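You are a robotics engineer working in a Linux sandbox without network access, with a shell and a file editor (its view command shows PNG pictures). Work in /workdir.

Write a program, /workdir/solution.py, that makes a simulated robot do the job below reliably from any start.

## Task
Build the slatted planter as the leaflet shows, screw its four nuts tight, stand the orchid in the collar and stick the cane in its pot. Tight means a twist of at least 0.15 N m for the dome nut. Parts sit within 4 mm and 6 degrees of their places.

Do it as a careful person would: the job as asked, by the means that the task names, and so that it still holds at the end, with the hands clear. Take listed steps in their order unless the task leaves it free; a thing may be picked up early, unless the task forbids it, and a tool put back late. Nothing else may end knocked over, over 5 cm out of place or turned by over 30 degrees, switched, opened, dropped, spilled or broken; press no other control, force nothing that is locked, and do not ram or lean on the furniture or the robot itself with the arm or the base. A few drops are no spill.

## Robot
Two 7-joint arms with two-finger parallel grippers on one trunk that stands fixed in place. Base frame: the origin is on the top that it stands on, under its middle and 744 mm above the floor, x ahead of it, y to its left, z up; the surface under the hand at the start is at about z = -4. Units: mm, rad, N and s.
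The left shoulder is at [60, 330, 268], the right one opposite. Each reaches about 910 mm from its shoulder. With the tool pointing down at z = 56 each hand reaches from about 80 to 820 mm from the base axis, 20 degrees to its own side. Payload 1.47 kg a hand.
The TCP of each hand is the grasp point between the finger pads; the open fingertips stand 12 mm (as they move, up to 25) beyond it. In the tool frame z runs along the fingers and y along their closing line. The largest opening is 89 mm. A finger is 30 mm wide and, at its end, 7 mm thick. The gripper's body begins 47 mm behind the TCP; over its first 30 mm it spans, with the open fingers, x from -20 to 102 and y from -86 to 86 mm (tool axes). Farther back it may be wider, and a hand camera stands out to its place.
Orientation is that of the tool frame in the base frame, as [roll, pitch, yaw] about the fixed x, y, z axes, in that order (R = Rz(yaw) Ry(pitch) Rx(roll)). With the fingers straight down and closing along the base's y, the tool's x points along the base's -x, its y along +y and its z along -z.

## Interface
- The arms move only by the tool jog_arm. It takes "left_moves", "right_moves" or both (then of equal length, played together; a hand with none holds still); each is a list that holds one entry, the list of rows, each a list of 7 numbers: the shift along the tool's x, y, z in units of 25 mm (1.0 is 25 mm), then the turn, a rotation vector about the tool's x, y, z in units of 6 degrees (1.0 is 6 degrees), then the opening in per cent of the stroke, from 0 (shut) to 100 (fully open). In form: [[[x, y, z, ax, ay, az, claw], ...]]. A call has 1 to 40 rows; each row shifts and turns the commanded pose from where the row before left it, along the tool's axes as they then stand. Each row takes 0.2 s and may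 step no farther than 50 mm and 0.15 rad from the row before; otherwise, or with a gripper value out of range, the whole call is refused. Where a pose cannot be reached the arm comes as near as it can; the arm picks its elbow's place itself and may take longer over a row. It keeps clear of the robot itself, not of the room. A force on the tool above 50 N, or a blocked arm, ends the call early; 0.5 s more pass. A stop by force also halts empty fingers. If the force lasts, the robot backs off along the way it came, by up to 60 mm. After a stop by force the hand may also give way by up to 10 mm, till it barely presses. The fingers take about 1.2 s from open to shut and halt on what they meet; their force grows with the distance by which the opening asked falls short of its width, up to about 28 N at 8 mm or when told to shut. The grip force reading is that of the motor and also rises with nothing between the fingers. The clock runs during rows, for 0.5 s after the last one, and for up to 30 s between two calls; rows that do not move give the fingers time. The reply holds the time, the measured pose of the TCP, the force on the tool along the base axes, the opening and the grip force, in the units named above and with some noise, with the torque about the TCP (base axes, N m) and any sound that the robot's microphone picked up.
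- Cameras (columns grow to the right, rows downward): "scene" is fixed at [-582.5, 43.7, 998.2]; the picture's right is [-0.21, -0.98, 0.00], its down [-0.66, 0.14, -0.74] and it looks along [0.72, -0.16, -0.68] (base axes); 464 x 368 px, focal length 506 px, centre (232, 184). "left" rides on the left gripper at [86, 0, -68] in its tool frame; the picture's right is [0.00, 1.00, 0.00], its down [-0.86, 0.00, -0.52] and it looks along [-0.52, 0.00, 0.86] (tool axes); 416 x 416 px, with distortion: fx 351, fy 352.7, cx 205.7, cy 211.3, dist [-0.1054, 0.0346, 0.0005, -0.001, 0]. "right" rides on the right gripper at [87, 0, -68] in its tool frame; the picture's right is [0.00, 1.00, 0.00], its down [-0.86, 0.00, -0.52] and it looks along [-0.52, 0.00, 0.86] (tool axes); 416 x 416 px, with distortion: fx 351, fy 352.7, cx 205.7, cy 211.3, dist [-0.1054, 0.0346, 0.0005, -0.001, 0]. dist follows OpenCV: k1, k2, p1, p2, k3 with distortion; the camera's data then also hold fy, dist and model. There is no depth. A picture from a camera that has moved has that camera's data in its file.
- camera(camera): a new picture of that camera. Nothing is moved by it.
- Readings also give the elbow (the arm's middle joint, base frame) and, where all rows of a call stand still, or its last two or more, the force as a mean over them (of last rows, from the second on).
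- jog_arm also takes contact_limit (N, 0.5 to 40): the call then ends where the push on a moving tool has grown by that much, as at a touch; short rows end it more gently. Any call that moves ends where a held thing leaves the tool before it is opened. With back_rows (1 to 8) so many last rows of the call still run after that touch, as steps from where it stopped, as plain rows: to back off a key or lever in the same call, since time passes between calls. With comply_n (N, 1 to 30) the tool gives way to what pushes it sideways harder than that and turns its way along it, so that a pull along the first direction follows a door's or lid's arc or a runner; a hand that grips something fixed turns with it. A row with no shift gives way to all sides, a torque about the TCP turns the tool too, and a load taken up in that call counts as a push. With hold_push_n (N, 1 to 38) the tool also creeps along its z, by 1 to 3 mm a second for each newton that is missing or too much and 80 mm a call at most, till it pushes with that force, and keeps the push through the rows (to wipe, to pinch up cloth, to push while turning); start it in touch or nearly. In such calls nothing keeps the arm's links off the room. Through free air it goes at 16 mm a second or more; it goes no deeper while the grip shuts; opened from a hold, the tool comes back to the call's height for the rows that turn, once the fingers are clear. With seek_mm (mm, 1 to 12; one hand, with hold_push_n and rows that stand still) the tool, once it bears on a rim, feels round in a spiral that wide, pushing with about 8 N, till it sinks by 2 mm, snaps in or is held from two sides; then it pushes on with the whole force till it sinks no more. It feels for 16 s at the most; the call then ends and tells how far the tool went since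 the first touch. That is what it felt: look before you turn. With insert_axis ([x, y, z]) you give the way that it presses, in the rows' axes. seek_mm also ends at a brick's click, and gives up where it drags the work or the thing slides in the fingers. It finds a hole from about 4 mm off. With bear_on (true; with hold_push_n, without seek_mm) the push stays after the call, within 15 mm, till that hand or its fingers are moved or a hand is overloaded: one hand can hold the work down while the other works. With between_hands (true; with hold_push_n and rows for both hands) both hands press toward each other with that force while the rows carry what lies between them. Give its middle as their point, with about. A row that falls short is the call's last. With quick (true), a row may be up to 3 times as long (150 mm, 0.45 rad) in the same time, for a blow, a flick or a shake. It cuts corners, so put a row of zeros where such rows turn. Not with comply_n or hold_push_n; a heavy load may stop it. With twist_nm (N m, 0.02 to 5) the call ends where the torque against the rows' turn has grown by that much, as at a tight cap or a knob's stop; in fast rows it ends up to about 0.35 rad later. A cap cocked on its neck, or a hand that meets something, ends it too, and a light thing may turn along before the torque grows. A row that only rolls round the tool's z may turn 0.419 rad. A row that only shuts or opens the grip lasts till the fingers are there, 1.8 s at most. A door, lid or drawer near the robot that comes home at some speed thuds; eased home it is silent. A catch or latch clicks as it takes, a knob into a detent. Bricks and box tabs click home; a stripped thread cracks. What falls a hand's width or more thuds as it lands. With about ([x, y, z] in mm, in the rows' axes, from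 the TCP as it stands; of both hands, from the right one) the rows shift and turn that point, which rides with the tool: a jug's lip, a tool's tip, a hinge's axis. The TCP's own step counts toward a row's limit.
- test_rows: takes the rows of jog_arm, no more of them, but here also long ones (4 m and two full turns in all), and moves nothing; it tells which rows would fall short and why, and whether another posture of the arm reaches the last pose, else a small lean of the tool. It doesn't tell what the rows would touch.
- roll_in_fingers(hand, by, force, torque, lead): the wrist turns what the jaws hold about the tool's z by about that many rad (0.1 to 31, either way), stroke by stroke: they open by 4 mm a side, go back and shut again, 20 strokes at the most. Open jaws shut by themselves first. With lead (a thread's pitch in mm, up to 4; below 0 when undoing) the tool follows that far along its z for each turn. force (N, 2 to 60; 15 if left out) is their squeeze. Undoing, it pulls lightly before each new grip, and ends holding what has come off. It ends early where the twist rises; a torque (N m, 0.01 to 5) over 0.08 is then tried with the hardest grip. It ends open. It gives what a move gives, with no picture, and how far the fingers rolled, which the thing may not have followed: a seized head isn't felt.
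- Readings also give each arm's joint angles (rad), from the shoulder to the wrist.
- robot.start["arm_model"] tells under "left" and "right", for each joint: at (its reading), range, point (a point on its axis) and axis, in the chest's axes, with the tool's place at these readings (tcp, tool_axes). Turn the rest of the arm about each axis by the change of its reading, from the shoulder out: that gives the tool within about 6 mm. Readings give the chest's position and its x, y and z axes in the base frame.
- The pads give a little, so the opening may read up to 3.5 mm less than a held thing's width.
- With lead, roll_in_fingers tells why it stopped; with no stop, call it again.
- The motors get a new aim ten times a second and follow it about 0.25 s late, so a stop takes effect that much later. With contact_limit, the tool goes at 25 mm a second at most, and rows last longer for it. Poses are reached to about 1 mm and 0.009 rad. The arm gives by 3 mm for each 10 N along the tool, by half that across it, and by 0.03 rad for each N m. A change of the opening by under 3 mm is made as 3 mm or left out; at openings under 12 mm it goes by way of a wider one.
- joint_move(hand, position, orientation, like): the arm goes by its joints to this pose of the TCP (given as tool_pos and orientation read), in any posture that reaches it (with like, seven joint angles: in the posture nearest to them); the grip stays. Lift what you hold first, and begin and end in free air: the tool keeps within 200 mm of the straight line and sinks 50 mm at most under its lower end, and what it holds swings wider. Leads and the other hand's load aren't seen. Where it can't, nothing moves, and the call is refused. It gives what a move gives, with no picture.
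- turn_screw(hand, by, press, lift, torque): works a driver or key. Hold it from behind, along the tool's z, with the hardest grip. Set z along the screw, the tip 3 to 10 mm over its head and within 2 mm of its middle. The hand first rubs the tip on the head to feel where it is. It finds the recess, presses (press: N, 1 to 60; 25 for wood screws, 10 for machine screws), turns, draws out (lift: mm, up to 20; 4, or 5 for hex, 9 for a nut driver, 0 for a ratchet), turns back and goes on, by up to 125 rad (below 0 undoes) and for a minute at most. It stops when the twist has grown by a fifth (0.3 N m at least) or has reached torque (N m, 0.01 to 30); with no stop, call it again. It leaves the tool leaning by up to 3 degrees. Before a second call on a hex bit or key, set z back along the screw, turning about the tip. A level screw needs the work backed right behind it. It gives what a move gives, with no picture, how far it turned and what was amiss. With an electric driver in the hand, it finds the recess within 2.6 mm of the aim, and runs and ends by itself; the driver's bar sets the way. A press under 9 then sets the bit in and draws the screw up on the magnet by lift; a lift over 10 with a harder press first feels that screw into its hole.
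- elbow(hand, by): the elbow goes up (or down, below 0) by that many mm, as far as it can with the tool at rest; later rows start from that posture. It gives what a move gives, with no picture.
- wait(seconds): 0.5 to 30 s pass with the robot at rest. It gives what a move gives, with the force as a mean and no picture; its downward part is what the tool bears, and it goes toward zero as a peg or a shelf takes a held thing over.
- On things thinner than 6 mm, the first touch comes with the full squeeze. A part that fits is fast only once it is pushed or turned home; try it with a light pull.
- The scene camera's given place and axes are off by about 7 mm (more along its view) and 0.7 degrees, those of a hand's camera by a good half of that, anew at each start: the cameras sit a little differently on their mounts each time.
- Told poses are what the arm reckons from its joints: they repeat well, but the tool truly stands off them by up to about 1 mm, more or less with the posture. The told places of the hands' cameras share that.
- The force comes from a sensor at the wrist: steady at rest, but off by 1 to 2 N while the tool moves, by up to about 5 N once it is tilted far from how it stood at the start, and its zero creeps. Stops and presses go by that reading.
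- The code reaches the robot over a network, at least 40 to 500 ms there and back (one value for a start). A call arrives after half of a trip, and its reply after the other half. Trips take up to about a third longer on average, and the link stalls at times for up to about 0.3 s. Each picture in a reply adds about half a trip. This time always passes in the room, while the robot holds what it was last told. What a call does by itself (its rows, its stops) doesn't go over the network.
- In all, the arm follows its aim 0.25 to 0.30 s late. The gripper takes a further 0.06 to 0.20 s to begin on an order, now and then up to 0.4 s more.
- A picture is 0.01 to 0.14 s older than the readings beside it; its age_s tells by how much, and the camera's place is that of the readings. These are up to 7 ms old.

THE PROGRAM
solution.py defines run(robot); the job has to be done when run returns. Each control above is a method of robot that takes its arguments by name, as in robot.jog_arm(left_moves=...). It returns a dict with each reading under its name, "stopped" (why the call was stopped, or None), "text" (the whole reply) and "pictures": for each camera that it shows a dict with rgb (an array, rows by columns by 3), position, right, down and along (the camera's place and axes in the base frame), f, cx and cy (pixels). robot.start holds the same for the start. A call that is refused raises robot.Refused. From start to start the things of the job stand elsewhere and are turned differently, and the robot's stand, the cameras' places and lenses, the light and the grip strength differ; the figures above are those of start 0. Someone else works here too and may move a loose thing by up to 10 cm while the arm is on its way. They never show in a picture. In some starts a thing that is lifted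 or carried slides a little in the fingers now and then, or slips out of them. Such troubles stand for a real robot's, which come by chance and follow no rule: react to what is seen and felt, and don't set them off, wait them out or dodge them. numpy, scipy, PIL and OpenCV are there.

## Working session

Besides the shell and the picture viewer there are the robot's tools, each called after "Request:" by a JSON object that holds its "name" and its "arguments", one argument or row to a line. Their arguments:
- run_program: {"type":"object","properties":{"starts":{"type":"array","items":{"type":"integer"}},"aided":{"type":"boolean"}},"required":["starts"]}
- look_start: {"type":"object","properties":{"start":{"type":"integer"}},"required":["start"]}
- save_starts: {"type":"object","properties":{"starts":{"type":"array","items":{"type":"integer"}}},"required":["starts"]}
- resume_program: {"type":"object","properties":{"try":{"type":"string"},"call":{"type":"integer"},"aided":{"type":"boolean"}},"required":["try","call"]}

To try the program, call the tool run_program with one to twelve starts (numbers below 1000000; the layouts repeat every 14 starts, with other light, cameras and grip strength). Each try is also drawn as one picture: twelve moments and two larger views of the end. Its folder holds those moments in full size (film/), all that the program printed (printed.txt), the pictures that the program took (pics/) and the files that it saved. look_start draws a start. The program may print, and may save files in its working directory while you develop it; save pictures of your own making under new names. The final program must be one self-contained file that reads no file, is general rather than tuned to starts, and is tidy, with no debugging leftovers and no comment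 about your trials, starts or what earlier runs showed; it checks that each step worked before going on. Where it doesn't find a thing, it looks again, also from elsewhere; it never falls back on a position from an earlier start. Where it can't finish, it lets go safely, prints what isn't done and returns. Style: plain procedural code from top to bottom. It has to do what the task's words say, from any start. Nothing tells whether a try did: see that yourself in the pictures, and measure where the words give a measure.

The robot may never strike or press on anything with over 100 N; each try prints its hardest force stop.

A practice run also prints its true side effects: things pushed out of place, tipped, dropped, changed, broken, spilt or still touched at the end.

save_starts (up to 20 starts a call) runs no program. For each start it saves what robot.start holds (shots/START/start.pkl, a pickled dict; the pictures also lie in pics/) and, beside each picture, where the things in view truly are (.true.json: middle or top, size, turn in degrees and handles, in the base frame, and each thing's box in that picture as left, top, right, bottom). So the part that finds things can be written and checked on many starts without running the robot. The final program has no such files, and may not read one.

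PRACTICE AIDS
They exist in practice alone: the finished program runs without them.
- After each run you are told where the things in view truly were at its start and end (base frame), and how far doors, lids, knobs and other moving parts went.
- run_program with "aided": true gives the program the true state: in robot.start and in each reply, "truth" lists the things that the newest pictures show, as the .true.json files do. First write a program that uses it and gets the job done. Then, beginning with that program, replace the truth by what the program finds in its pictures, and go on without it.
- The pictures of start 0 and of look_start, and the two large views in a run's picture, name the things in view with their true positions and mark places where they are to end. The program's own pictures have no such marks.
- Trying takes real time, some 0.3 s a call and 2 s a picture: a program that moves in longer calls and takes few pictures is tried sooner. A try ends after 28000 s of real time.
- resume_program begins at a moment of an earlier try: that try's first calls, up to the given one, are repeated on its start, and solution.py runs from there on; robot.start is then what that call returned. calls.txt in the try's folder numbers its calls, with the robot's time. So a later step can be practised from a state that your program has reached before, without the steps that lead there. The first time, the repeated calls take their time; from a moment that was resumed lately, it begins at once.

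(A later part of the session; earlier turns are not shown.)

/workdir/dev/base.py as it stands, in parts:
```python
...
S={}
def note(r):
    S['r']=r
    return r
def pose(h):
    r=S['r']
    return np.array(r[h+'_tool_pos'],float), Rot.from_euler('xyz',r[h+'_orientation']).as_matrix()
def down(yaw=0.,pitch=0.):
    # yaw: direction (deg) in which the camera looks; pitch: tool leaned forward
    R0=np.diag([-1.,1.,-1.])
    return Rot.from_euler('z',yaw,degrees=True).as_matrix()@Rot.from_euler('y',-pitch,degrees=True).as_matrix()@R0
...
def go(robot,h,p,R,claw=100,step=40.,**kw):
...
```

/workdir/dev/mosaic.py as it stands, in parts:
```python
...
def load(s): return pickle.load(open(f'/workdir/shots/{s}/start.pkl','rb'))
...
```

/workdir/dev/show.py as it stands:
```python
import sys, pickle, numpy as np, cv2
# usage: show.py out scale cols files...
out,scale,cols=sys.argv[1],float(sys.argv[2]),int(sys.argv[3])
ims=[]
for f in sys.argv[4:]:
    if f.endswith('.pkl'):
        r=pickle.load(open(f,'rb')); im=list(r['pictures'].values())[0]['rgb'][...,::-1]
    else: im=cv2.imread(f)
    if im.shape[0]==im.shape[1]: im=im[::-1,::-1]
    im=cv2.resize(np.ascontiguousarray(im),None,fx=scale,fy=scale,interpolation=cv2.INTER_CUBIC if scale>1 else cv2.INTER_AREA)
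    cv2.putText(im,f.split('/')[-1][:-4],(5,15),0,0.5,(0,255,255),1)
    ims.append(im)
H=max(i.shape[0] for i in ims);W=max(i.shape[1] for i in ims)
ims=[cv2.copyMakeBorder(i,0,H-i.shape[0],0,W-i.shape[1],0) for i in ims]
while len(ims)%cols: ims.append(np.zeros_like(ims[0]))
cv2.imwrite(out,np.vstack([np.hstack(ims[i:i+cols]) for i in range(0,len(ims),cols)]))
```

View /workdir/dev/v.png

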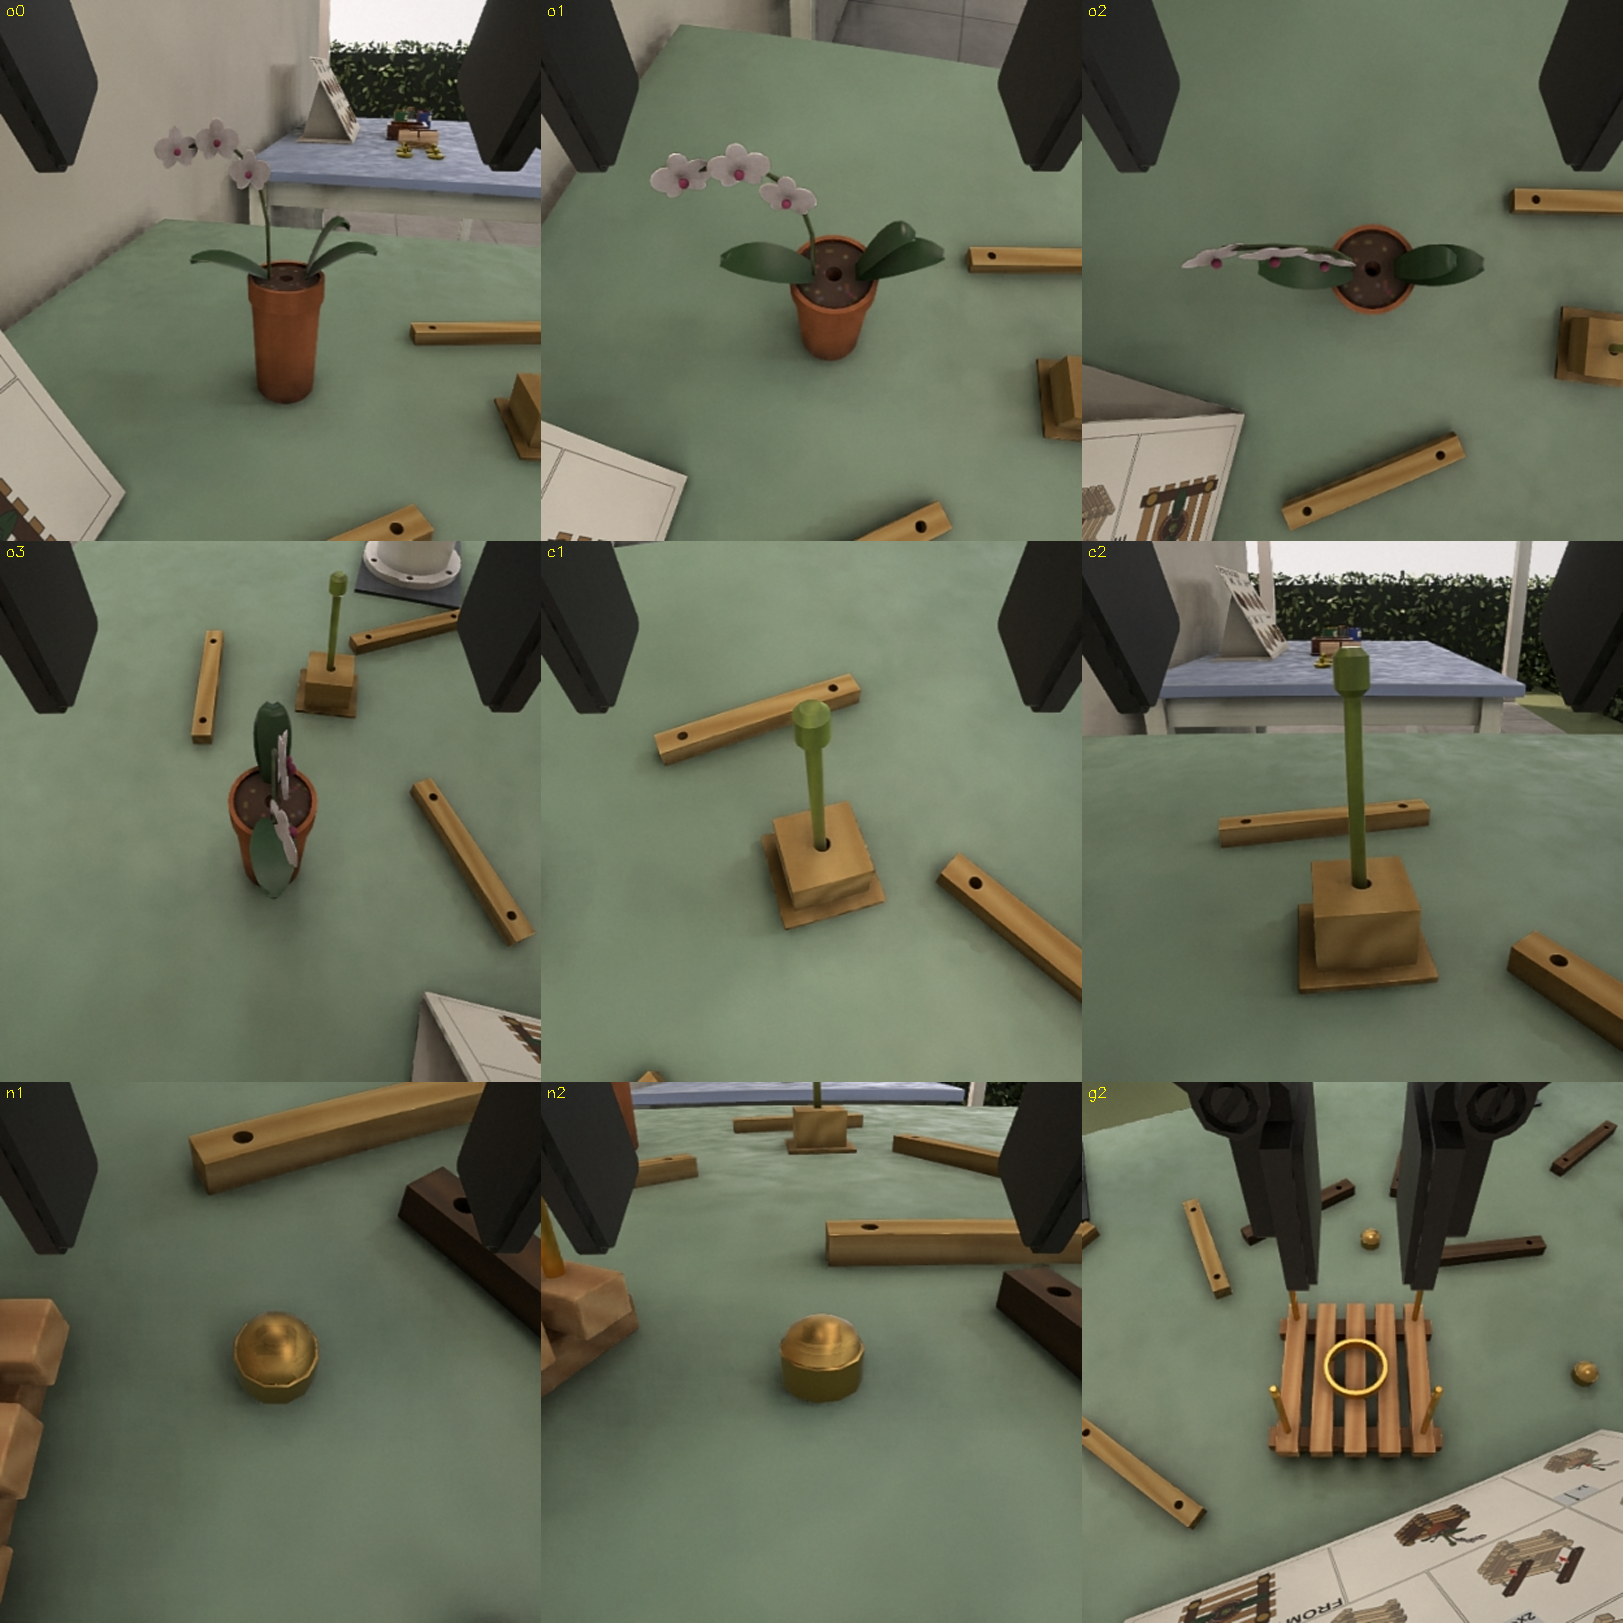

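```bash
cd /workdir
python3 - <<'EOF'
import pickle,numpy as np,glob
from scipy.spatial.transform import Rotation as Rot
np.set_printoptions(precision=3,suppress=True,linewidth=200)
def fk(m,q):
    R=np.eye(3);t=np.zeros(3);P=[];A=[]
    for a,p,d in zip(m['axis'],m['point'],np.array(q)-m['at']):
        a=np.array(a)/np.linalg.norm(a);p=np.array(p)
        P.append(R@p+t);A.append(R@a)
        r=Rot.from_rotvec(a*d).as_matrix()
        t=t+R@(p-r@p);R=R@r
    return np.array(P),np.array(A),R@m['tcp']+t,R@np.array(m['tool_axes']).T
for s in [8,3]:
  d=pickle.load(open(f'shots/{s}/start.pkl','rb'))
  for h in ['left','right']:
    P,A,t,R=fk(d['arm_model'][h],np.zeros(7))
    print(h,'\n',np.hstack([P,A]),t,'\n',R)
d=pickle.load(open(f'shots/8/start.pkl','rb'))
for f in sorted(glob.glob('runs/003_start8/*.pkl'))[::3]:
    r=pickle.load(open(f,'rb'))['read']
    P,A,t,R=fk(d['arm_model']['right'],r['right_joint angles'])
    print(t+[0,0,268]-r['right_tool_pos'])
print([pickle.load(open(f'shots/{s}/start.pkl','rb'))['chest position'] for s in range(8)])
EOF
```

```text
left 
 [[ 60.    330.      0.      0.      0.     -1.   ]
 [ 60.    330.      0.     -0.      1.      0.   ]
 [ 59.985 330.042 293.024   0.      0.     -1.   ]
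 [112.48  329.988 292.992  -0.      1.      0.   ]
 [ 34.939 329.953 635.438   0.      0.     -1.   ]
 [ 34.939 329.953 635.438  -0.      1.     -0.   ]
 [-41.067 329.989 732.392   0.     -0.     -1.   ]] [-41.056 330.007 882.192] 
 [[-1.  0. -0.]
 [-0. -1.  0.]
 [-0.  0.  1.]]
right 
 [[  60.    -330.       0.       0.       0.       1.   ]
 [  60.    -330.       0.      -0.       1.       0.   ]
 [  59.987 -330.028  293.044   -0.       0.       1.   ]
 [ 112.498 -329.944  293.056   -0.       1.       0.   ]
 [  34.979 -329.985  635.564    0.      -0.       1.   ]
 [  34.979 -329.985  635.564   -0.       1.      -0.   ]
 [ -41.02  -330.033  732.617    0.       0.       1.   ]] [ -41.063 -330.043  882.417] 
 [[-1.  0.  0.]
 [-0. -1.  0.]
 [ 0.  0.  1.]]
left 
 [[ 60.    330.      0.      0.      0.     -1.   ]
 [ 60.    330.      0.     -0.      1.      0.   ]
 [ 60.005 330.038 293.008   0.      0.     -1.   ]
 [112.546 329.98  293.076  -0.      1.      0.   ]
 [ 35.069 330.025 635.582   0.      0.     -1.   ]
 [ 35.069 330.025 635.582  -0.      1.      0.   ]
 [-40.925 329.972 732.529   0.      0.     -1.   ]] [-40.965 329.941 882.329] 
 [[-1. -0. -0.]
 [ 0. -1. -0.]
 [-0. -0.  1.]]
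right 
 [[  60.    -330.       0.       0.       0.       1.   ]
 [  60.    -330.       0.       0.       1.       0.   ]
 [  59.94  -329.986  293.049   -0.      -0.       1.   ]
 [ 112.448 -329.995  293.063    0.       1.       0.   ]
 [  34.953 -330.025  635.576    0.       0.       1.   ]
 [  34.953 -330.025  635.576    0.       1.      -0.   ]
 [ -41.009 -329.948  732.612    0.       0.       1.   ]] [ -40.964 -329.906  882.412] 
 [[-1. -0.  0.]
 [ 0. -1.  0.]
 [ 0.  0.  1.]]
[ 0.145 -0.099  0.205]
[-0.341 -0.153 -0.645]
[ 0.137 -0.394 -0.13 ]
[ 0.325 -0.56  -0.508]
[ 0.368 -0.207 -0.067]
[-0.014  0.117 -0.292]
[-0.113  0.115 -0.276]
[[-0.1, 0.0, 268.1], [0.1, 0.1, 268.0], [-0.2, -0.1, 268.0], [0.1, -0.1, 268.1], [0.1, 0.3, 268.0], [-0.1, 0.0, 267.9], [-0.2, 0.1, 267.8], [-0.0, -0.0, 268.1]]
```

```bash
cd /workdir
python3 - <<'EOF'
import pickle,numpy as np,cv2
ims=[]
for s in range(15):
    d=pickle.load(open(f'shots/{s}/start.pkl','rb'))
    p=d['pictures']['scene']
    xs=np.arange(1200,-300,-5.);ys=np.arange(1000,-1000,-5.)
    X,Y=np.meshgrid(xs,ys,indexing='ij')
    P=np.stack([X,Y,0*X-4],-1)-p['position']
    z=P@p['along'];u=P@p['right']/z*p['f']+p['cx'];v=P@p['down']/z*p['f']+p['cy']
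    u[z<1]=-5
    im=cv2.remap(p['rgb'],u.astype('f4'),v.astype('f4'),cv2.INTER_LINEAR)
    for y in (330,-330):
        c=(int((1000-y)/5),int((1200-60)/5))
        cv2.circle(im,c,145,(255,0,0),1);cv2.circle(im,c,13,(255,0,0),1)
    cv2.putText(im,str(s),(5,20),0,.7,(255,255,0),2)
    ims.append(im)
cv2.imwrite('dev/v.png',np.vstack([np.hstack(ims[i:i+5]) for i in (0,5,10)])[...,::-1])
EOF
```

```text
(no output)
```

View /workdir/dev/v.png

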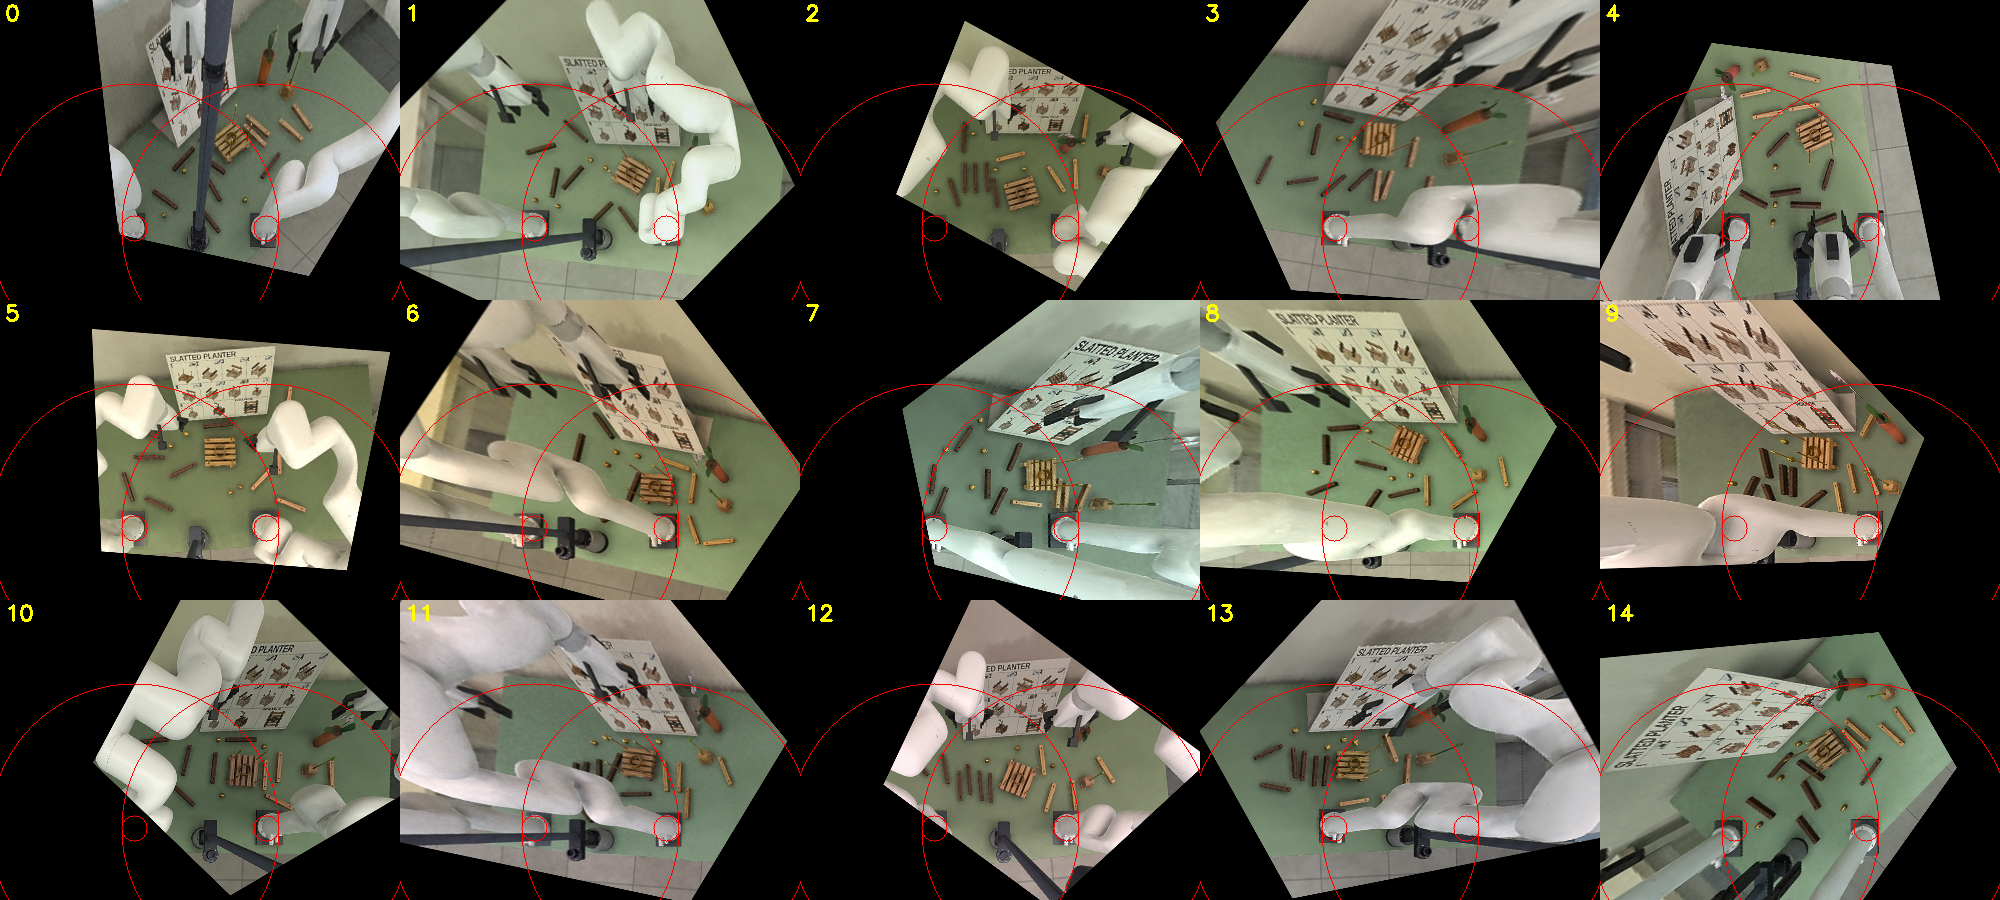

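```bash
cd /workdir
cat > dev/kin.py <<'EOF'
import numpy as np
SHOULDER = {"left": np.array([60.0, 330.0, 268.0]), "right": np.array([60.0, -330.0, 268.0])}
JOINT_SIGN = {"left": np.array([-1, 1, -1, 1, -1, 1, -1]), "right": np.ones(7)}
JOINT_LOW = np.array([-3.054, -2.024, -3.054, -0.052, -3.054, -1.658, -3.054])
JOINT_HIGH = np.array([3.054, 2.059, 3.054, 3.159, 3.054, 3.106, 3.054])
UPPER_ARM = np.array([52.5, 0.0, 293.0])
FOREARM = np.array([-77.5, 0.0, 342.5])
WRIST = np.array([-76.0, 0.0, 246.8])
def wrap(a):
    return (a + np.pi) % (2 * np.pi) - np.pi
def turn(axis, angle):
    angle = np.asarray(angle, float)
    i, j = (axis + 1) % 3, (axis + 2) % 3
    R = np.zeros(angle.shape + (3, 3))
    R[..., axis, axis] = 1
    R[..., i, i] = R[..., j, j] = np.cos(angle)
    R[..., j, i] = np.sin(angle)
    R[..., i, j] = -np.sin(angle)
    return R
def fk(hand, q):
    q = np.asarray(q) * JOINT_SIGN[hand]
    R3 = turn(2, q[..., 0]) @ turn(1, q[..., 1]) @ turn(2, q[..., 2])
    R4 = R3 @ turn(1, q[..., 3])
    R6 = R4 @ turn(2, q[..., 4]) @ turn(1, q[..., 5])
    elbow = SHOULDER[hand] + R3 @ UPPER_ARM
    wrist = elbow + R4 @ FOREARM
    return wrist + R6 @ WRIST, R6 @ turn(2, q[..., 6] + np.pi), elbow, wrist
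def postures(hand, p, R):
    reach = R.T @ (p - SHOULDER[hand])
    q7 = wrap(np.pi - np.arctan2(reach[1], reach[0]) + np.radians(np.arange(-180, 180, 1.5)))
    R6 = R @ turn(2, -q7 - np.pi)
    d = p - R6 @ WRIST - SHOULDER[hand]
    length = np.linalg.norm(d, axis=1)
    d = d / length[:, None]
    a, b = np.linalg.norm(UPPER_ARM), np.linalg.norm(FOREARM)
    found = []
    with np.errstate(invalid="ignore", divide="ignore"):
        q4 = np.arccos(UPPER_ARM @ FOREARM / a / b) + np.arccos((length**2 - a * a - b * b) / (2 * a * b))
        w = UPPER_ARM + turn(1, q4) @ FOREARM
        bend = q4 - np.arctan2(w[:, 0], w[:, 2])
        d6 = np.einsum("nji,nj->ni", R6, d)
        for side in (1, -1):
            q6 = np.arctan2(-d6[:, 0], d6[:, 2]) + side * np.arccos(np.cos(bend) / np.hypot(d6[:, 0], d6[:, 2]))
            R5 = R6 @ turn(1, -q6)
            d5 = np.einsum("nji,nj->ni", R5, d)
            q5 = np.arctan2(d5[:, 1], -d5[:, 0])
            R3 = R5 @ turn(2, -q5) @ turn(1, -q4)
            for lean in (1, -1):
                q1 = np.arctan2(lean * R3[:, 1, 2], lean * R3[:, 0, 2])
                q2 = lean * np.arccos(R3[:, 2, 2])
                q3 = np.arctan2(lean * R3[:, 2, 1], -lean * R3[:, 2, 0])
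                found.append(np.column_stack([q1, q2, q3, q4, q5, wrap(q6), q7]))
        q = np.vstack(found) * JOINT_SIGN[hand]
        return q[np.all((q > JOINT_LOW) & (q < JOINT_HIGH), axis=1)]
EOF
cat > dev/e3.py <<'EOF'
def jmove(robot,h,p,R):
    p=np.array(p,float)
    Q=postures(h,p,R)
    m=np.minimum(Q-JOINT_LOW,JOINT_HIGH-Q).min(1)
    c=Q[:,2]**2+Q[:,4]**2+100*np.maximum(0,0.15-m)
    q=Q[np.argmin(c)]
    t=time.time()
    try:
        r=note(robot.joint_move(hand=h,position=p.tolist(),orientation=Rot.from_matrix(R).as_euler('xyz').tolist(),like=q.tolist()))
    except robot.Refused as e:
        print('refused',h,p,q.round(2),e); return False
    print('jm',h,p,q.round(2),'dq',(r[h+'_joint angles']-q).round(3),r['time_s'],r['stopped'],round(time.time()-t,1))
    return True
def run(robot):
    note(robot.start)
    views=[];truth={}
    def add(r):
        for t in r['truth']: truth[(t['name'],tuple(t['centre']))]=t
    add(robot.start)
    def pic(h):
        r=robot.camera(camera=h); add(r)
        v=dict(r['pictures'][h]); v['cam']=h
        if h!='scene': v['p'],v['R']=pose(h); v['width']=S['r'][h+'_width']
        v['q']={k:S['r'][k+'_joint angles'] for k in('left','right')}
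        views.append(v)
    for h in ('left','right'):
        p,R=pose(h); go(robot,h,[p[0]-20,p[1],420],R)
    order=['left','right'] if pose('left')[0][1]>-pose('right')[0][1] else ['right','left']
    order=order[::-1]
    for h in order:
        s=1 if h=='left' else -1
        jmove(robot,h,[300,200*s,430],down(-s*60))
    for h in order:
        s=1 if h=='left' else -1
        for yaw in (-60,-120,-180,-240,-300,0):
            if jmove(robot,h,[300,200*s,430],down(s*yaw)): pic(h)
    pic('scene')
    fr=[t for t in truth.values() if t['name']=='planter frame'][0]['centre']
    odd=abs(fr[0]-486)<3 or abs(fr[0]-544)<3
    for h in ('left','right'):
        s=1 if h=='left' else -1
        if odd and h=='left': continue
        st=[280,560*s,430] if not odd else ([600,-350,430] if fr[0]<500 else [600,-50,430])
        az=np.degrees(np.arctan2(st[1]-330*s,st[0]-60))
        for yaw in (30,90,150,210,270,330):
            if jmove(robot,h,st,down(az+s*yaw)): pic(h)
    pic('scene')
    pickle.dump(dict(views=views,truth=list(truth.values())),open('survey.pkl','wb'))
    print(' '*2500)
EOF
cat dev/base.py dev/kin.py dev/e3.py > solution.py; cd dev; python3 -c "
from kin import *
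import time
rng=np.random.default_rng(0)
for h in ('left','right'):
  for i in range(3):
    q=rng.uniform(JOINT_LOW,JOINT_HIGH);p,R,_,_=fk(h,q);t=time.time();Q=postures(h,p,R);t=time.time()-t
    if len(Q):
      P,RR,_,_=fk(h,Q);print(len(Q),abs(P-p).max(),abs(RR-R).max(),abs(Q-q).max(1).min(),t)
print(fk('left',[0.59, -0.145, 0.119, 1.934, 0.017, 1.353, -2.438])[:2])
"
```

```text
175 5.684341886080801e-13 8.049116928532385e-16 0.6555546110785215 0.0005128383636474609
141 3.410605131648481e-13 8.743006318923108e-16 0.002212505067133108 0.00034332275390625
314 4.547473508864641e-13 6.106226635438361e-16 0.01649127747275636 0.0003504753112792969
282 3.410605131648481e-13 8.326672684688674e-16 0.012700383675360971 0.0003211498260498047
150 4.547473508864641e-13 6.106226635438361e-16 0.04484833891589268 0.00031757354736328125
340 1.3073986337985843e-12 3.4416913763379853e-15 0.22754931566146708 0.0003046989440917969
(array([388.77457427,  42.49310996, 319.71628654]), array([[-9.99999648e-01,  4.73483157e-04, -6.92788586e-04],
       [ 4.72564761e-04,  9.99999010e-01,  1.32521507e-03],
       [ 6.93415368e-04,  1.32488721e-03, -9.99998882e-01]]))
```

Request:
{"name": "run_program", "arguments": {
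  "starts": [4],
  "aided": true
}}

```text
start 4: the program crashed; ended at 40 s after 29 calls; force stops 0; side effects: none; picture: runs/004_start4/film.png
truly, at the start (base frame, mm): planter frame middle [544.0, -59.0, 52.0], turned 115.0 degrees; dark slat middle [335.0, -119.0, 6.0], turned 162.0 degrees; dark slat middle [481.0, 124.0, 6.0], turned 136.0 degrees; pale slat middle [739.0, 230.0, 6.0], turned 102.0 degrees; pale slat middle [670.0, -7.0, 6.0], turned 100.0 degrees; dark slat middle [250.0, 87.0, 6.0], turned 98.0 degrees; dark slat middle [218.0, 245.0, 6.0], turned -118.0 degrees; pale slat middle [634.0, 171.0, 6.0], turned -79.0 degrees; pale slat middle [813.0, -10.0, 6.0], turned -105.0 degrees; dark slat middle [111.0, -90.0, 6.0], turned 110.0 degrees; dark slat middle [189.0, -9.0, 6.0], turned 88.0 degrees; potted orchid middle [844.0, 320.0, 102.0], turned 41.0 degrees; orchid cane middle [874.0, 201.0, 68.0], turned 27.0 degrees; dome nut middle [190.0, 139.0, 8.0], turned 0.0 degrees; dome nut middle [528.0, 241.0, 8.0], turned 164.0 degrees; dome nut middle [373.0, 136.0, 8.0], turned 54.0 degrees
truly, at the end (base frame, mm): planter frame middle [544.0, -59.0, 52.0], turned 115.0 degrees; dark slat middle [335.0, -119.0, 6.0], turned 162.0 degrees; dark slat middle [481.0, 124.0, 6.0], turned 136.0 degrees; pale slat middle [739.0, 230.0, 6.0], turned 102.0 degrees; pale slat middle [670.0, -7.0, 6.0], turned 100.0 degrees; dark slat middle [250.0, 87.0, 6.0], turned 98.0 degrees; dark slat middle [218.0, 245.0, 6.0], turned -118.0 degrees; pale slat middle [634.0, 171.0, 6.0], turned -79.0 degrees; pale slat middle [813.0, -10.0, 6.0], turned -105.0 degrees; dark slat middle [111.0, -90.0, 6.0], turned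 110.0 degrees; dark slat middle [189.0, -9.0, 6.0], turned 88.0 degrees; potted orchid middle [844.0, 320.0, 102.0], turned 41.0 degrees; orchid cane middle [874.0, 201.0, 68.0], turned 27.0 degrees; dome nut middle [190.0, 139.0, 8.0], turned 0.0 degrees; dome nut middle [528.0, 241.0, 8.0], turned 164.0 degrees; dome nut middle [373.0, 136.0, 8.0], turned 54.0 degrees
  2.    0.    1.75 -2.65] dq [ 0.028 -0.    -0.016  0.001 -0.009 -0.001  0.013] 24.6 None 1.2
jm left [300. 200. 430.] [ 0.5  -0.61 -0.    2.   -0.    1.75  2.59] dq [-0.178 -0.     0.099 -0.013  0.049 -0.001 -0.034] 26.7 stopped (left hand): the arm was blocked (forearm on something outside); the commanded pose is now the measured one 1.4
jm left [300. 200. 430.] [ 0.5  -0.61 -0.    2.   -0.    1.75  1.54] dq [-0.187 -0.001  0.106 -0.008  0.058  0.001  0.397] 29.2 stopped (left hand): the arm was blocked (forearm on something outside); the commanded pose is now the measured one 1.5
jm left [300. 200. 430.] [ 0.5  -0.61  0.    2.   -0.    1.75  0.5 ] dq [-0.18  -0.007  0.101 -0.002  0.058  0.001  0.745] 32.3 stopped (left hand): the arm was blocked (forearm on something outside); the commanded pose is now the measured one 1.7
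jm left [300. 200. 430.] [ 0.5  -0.61 -0.    2.   -0.    1.75 -0.55] dq [-0.116 -0.003  0.066 -0.004  0.033  0.001  0.986] 34.4 stopped (left hand): the arm was blocked (forearm on something outside); the commanded pose is now the measured one 1.3
jm left [300. 200. 430.] [ 0.5  -0.61  0.    2.    0.    1.75 -1.6 ] dq [-0.184 -0.007  0.105 -0.006  0.056  0.003  1.965] 36.5 stopped (left hand): the arm was blocked (forearm on something outside); the commanded pose is now the measured one 1.3
jm left [300. 200. 430.] [ 0.5  -0.61  0.    2.    0.    1.75 -2.65] dq [-0.18  -0.005  0.101 -0.009  0.054  0.003  1.868] 40.1 stopped (left hand): the arm was blocked (forearm on something outside); the commanded pose is now the measured one 2.4
Traceback (most recent call last):
  File "solution.py", line 135, in run
    if jmove(robot,h,st,down(az+s*yaw)): pic(h)
       ~~~~~^^^^^^^^^^^^^^^^^^^^^^^^^^^
  File "solution.py", line 95, in jmove
    q=Q[np.argmin(c)]
        ~~~~~~~~~^^^
ValueError: attempt to get argmin of an empty sequence
```

```bash
cd /workdir; R=$(ls -d runs/* | tail -1); cut -c1-200 $R/printed.txt;  python3 dev/show.py dev/v.png 0.75 6 $(ls $R/pics/*.png | tail -n +4 | grep -v scene)
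```

```text
go left [426.  293.8 420. ] err [-0.4  0.7  0.4] [-0.    -0.002 -0.002] t 1.4 F [0.4, -0.1, -0.2]
go right [433.5 -92.5 420. ] err [-0.5  0.6 -0.3] [0. 0. 0.] t 2.9 F [0.0, -0.1, -0.4]
jm right [ 300. -200.  430.] [ 0.5  -0.61  0.    2.    0.    1.75  2.59] dq [-0.    -0.     0.002 -0.001 -0.002 -0.001 -0.003] 9.6 None 4.3
jm left [300. 200. 430.] [ 0.5  -0.61 -0.    2.   -0.    1.75  2.59] dq [-0.177 -0.     0.096 -0.013  0.044 -0.006 -0.006] 12.8 stopped (left hand): the arm was blocked (forearm on something outside);
jm right [ 300. -200.  430.] [ 0.5  -0.61  0.    2.    0.    1.75  2.59] dq [-0.     0.002  0.002 -0.001 -0.002 -0.001 -0.004] 13.7 None 0.6
jm right [ 300. -200.  430.] [ 0.5  -0.61  0.    2.    0.    1.75  1.54] dq [-0.04  -0.001  0.024  0.001  0.016 -0.001 -0.019] 15.9 None 1.3
jm right [ 300. -200.  430.] [ 0.5  -0.61  0.    2.    0.    1.75  0.5 ] dq [-0.014 -0.     0.007  0.001  0.005  0.001 -0.006] 18.0 None 1.2
jm right [ 300. -200.  430.] [ 0.5  -0.61  0.    2.    0.    1.75 -0.55] dq [-0.006 -0.     0.003  0.001  0.002 -0.001 -0.002] 20.2 None 1.5
jm right [ 300. -200.  430.] [ 0.5  -0.61 -0.    2.   -0.    1.75 -1.6 ] dq [ 0.01  -0.    -0.005  0.001 -0.002 -0.001  0.005] 22.4 None 1.4
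jm right [ 300. -200.  430.] [ 0.5  -0.61  0.    2.    0.    1.75 -2.65] dq [ 0.028 -0.    -0.016  0.001 -0.009 -0.001  0.013] 24.6 None 1.2
jm left [300. 200. 430.] [ 0.5  -0.61 -0.    2.   -0.    1.75  2.59] dq [-0.178 -0.     0.099 -0.013  0.049 -0.001 -0.034] 26.7 stopped (left hand): the arm was blocked (forearm on something outside);
jm left [300. 200. 430.] [ 0.5  -0.61 -0.    2.   -0.    1.75  1.54] dq [-0.187 -0.001  0.106 -0.008  0.058  0.001  0.397] 29.2 stopped (left hand): the arm was blocked (forearm on something outside);
jm left [300. 200. 430.] [ 0.5  -0.61  0.    2.   -0.    1.75  0.5 ] dq [-0.18  -0.007  0.101 -0.002  0.058  0.001  0.745] 32.3 stopped (left hand): the arm was blocked (forearm on something outside);
jm left [300. 200. 430.] [ 0.5  -0.61 -0.    2.   -0.    1.75 -0.55] dq [-0.116 -0.003  0.066 -0.004  0.033  0.001  0.986] 34.4 stopped (left hand): the arm was blocked (forearm on something outside);
jm left [300. 200. 430.] [ 0.5  -0.61  0.    2.    0.    1.75 -1.6 ] dq [-0.184 -0.007  0.105 -0.006  0.056  0.003  1.965] 36.5 stopped (left hand): the arm was blocked (forearm on something outside);
jm left [300. 200. 430.] [ 0.5  -0.61  0.    2.    0.    1.75 -2.65] dq [-0.18  -0.005  0.101 -0.009  0.054  0.003  1.868] 40.1 stopped (left hand): the arm was blocked (forearm on something outside);
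Traceback (most recent call last):
  File "solution.py", line 135, in run
    if jmove(robot,h,st,down(az+s*yaw)): pic(h)
       ~~~~~^^^^^^^^^^^^^^^^^^^^^^^^^^^
  File "solution.py", line 95, in jmove
    q=Q[np.argmin(c)]
        ~~~~~~~~~^^^
ValueError: attempt to get argmin of an empty sequence
```

View /workdir/dev/v.png

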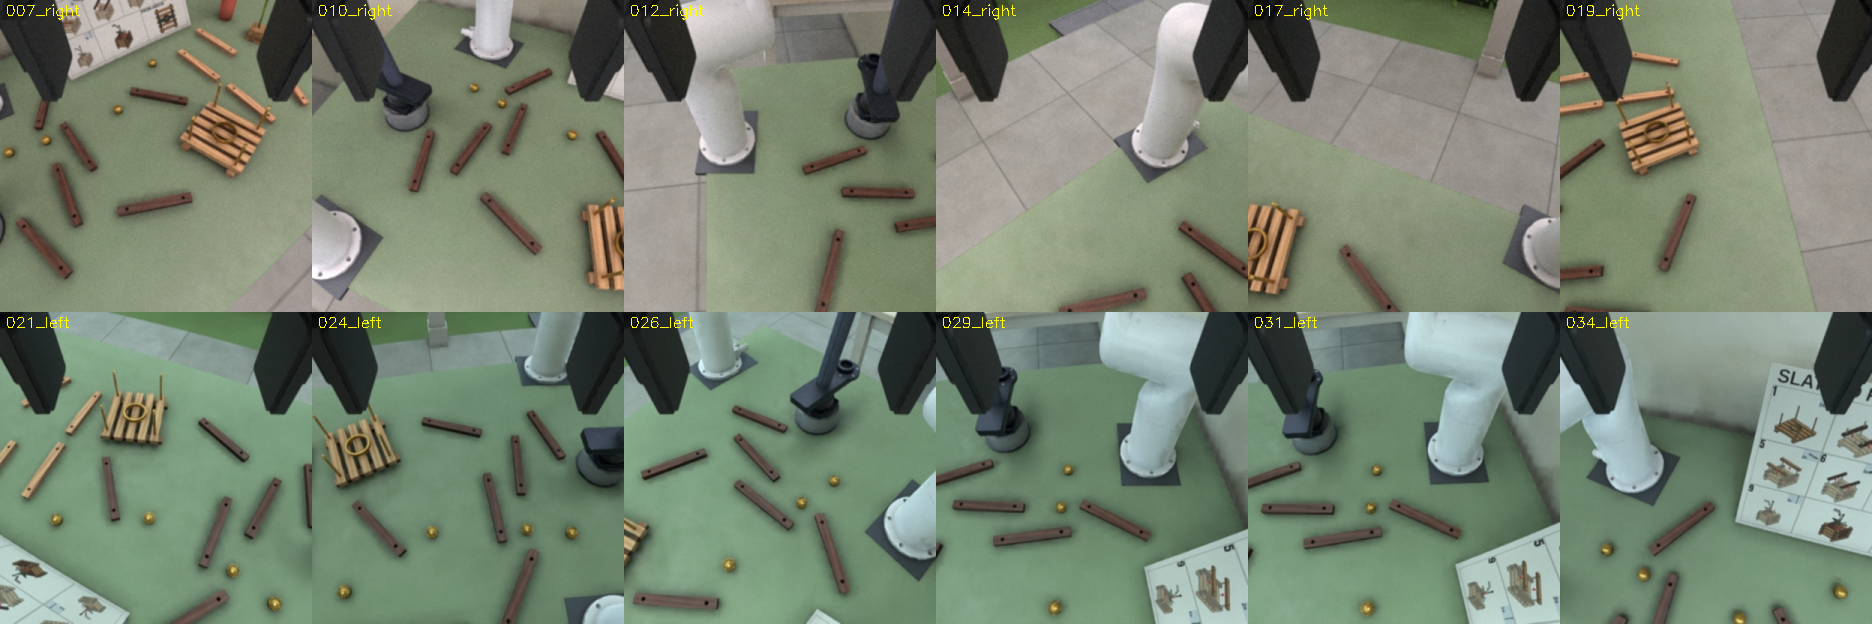

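```bash
cd /workdir
python3 - <<'EOF'
s=open('/workdir/dev/e3.py').read()
a=s.index("    for h in ('left','right'):\n        p,R=pose(h)"); b=s.index("    pickle.dump(dict(views")
s=s[:a]+'''    st={}
    for h in ('left','right'):
        p,R=pose(h); go(robot,h,[p[0],p[1],430],R); st[h]=[p[0],p[1],430]
    order=sorted(st,key=lambda h:abs(st[h][1]))
    st[order[0]][0]=min(st[order[0]][0],400)
    def around(h,p):
        az=np.degrees(np.arctan2(p[1]-SHOULDER[h][1],p[0]-60))
        s=np.sign(S['r'][h+'_joint angles'][6])*JOINT_SIGN[h][6]
        for yaw in (30,90,150,210,270,330):
            if jmove(robot,h,p,down(az+s*yaw)):
                if S['r']['stopped']: break
                pic(h)
    for h in order: around(h,st[h])
    pic('scene')
    fr=[t for t in truth.values() if t['name']=='planter frame'][0]['centre']
    odd=abs(fr[0]-486)<3 or abs(fr[0]-544)<3
    if odd: around('right',[580,-350,430] if fr[0]<500 else [540,-60,430])
    else:
        around('right',[300,max(fr[1]-450,-600),430]); around('left',[300,min(fr[1]+450,600),430])
    pic('scene')
'''+s[b:]
s=s.replace("    m=np.minimum","    if len(Q)==0: return False\n    m=np.minimum")
open('/workdir/dev/e3.py','w').write(s)
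EOF
cat dev/base.py dev/kin.py dev/e3.py > solution.py
```

```text
(no output)
```

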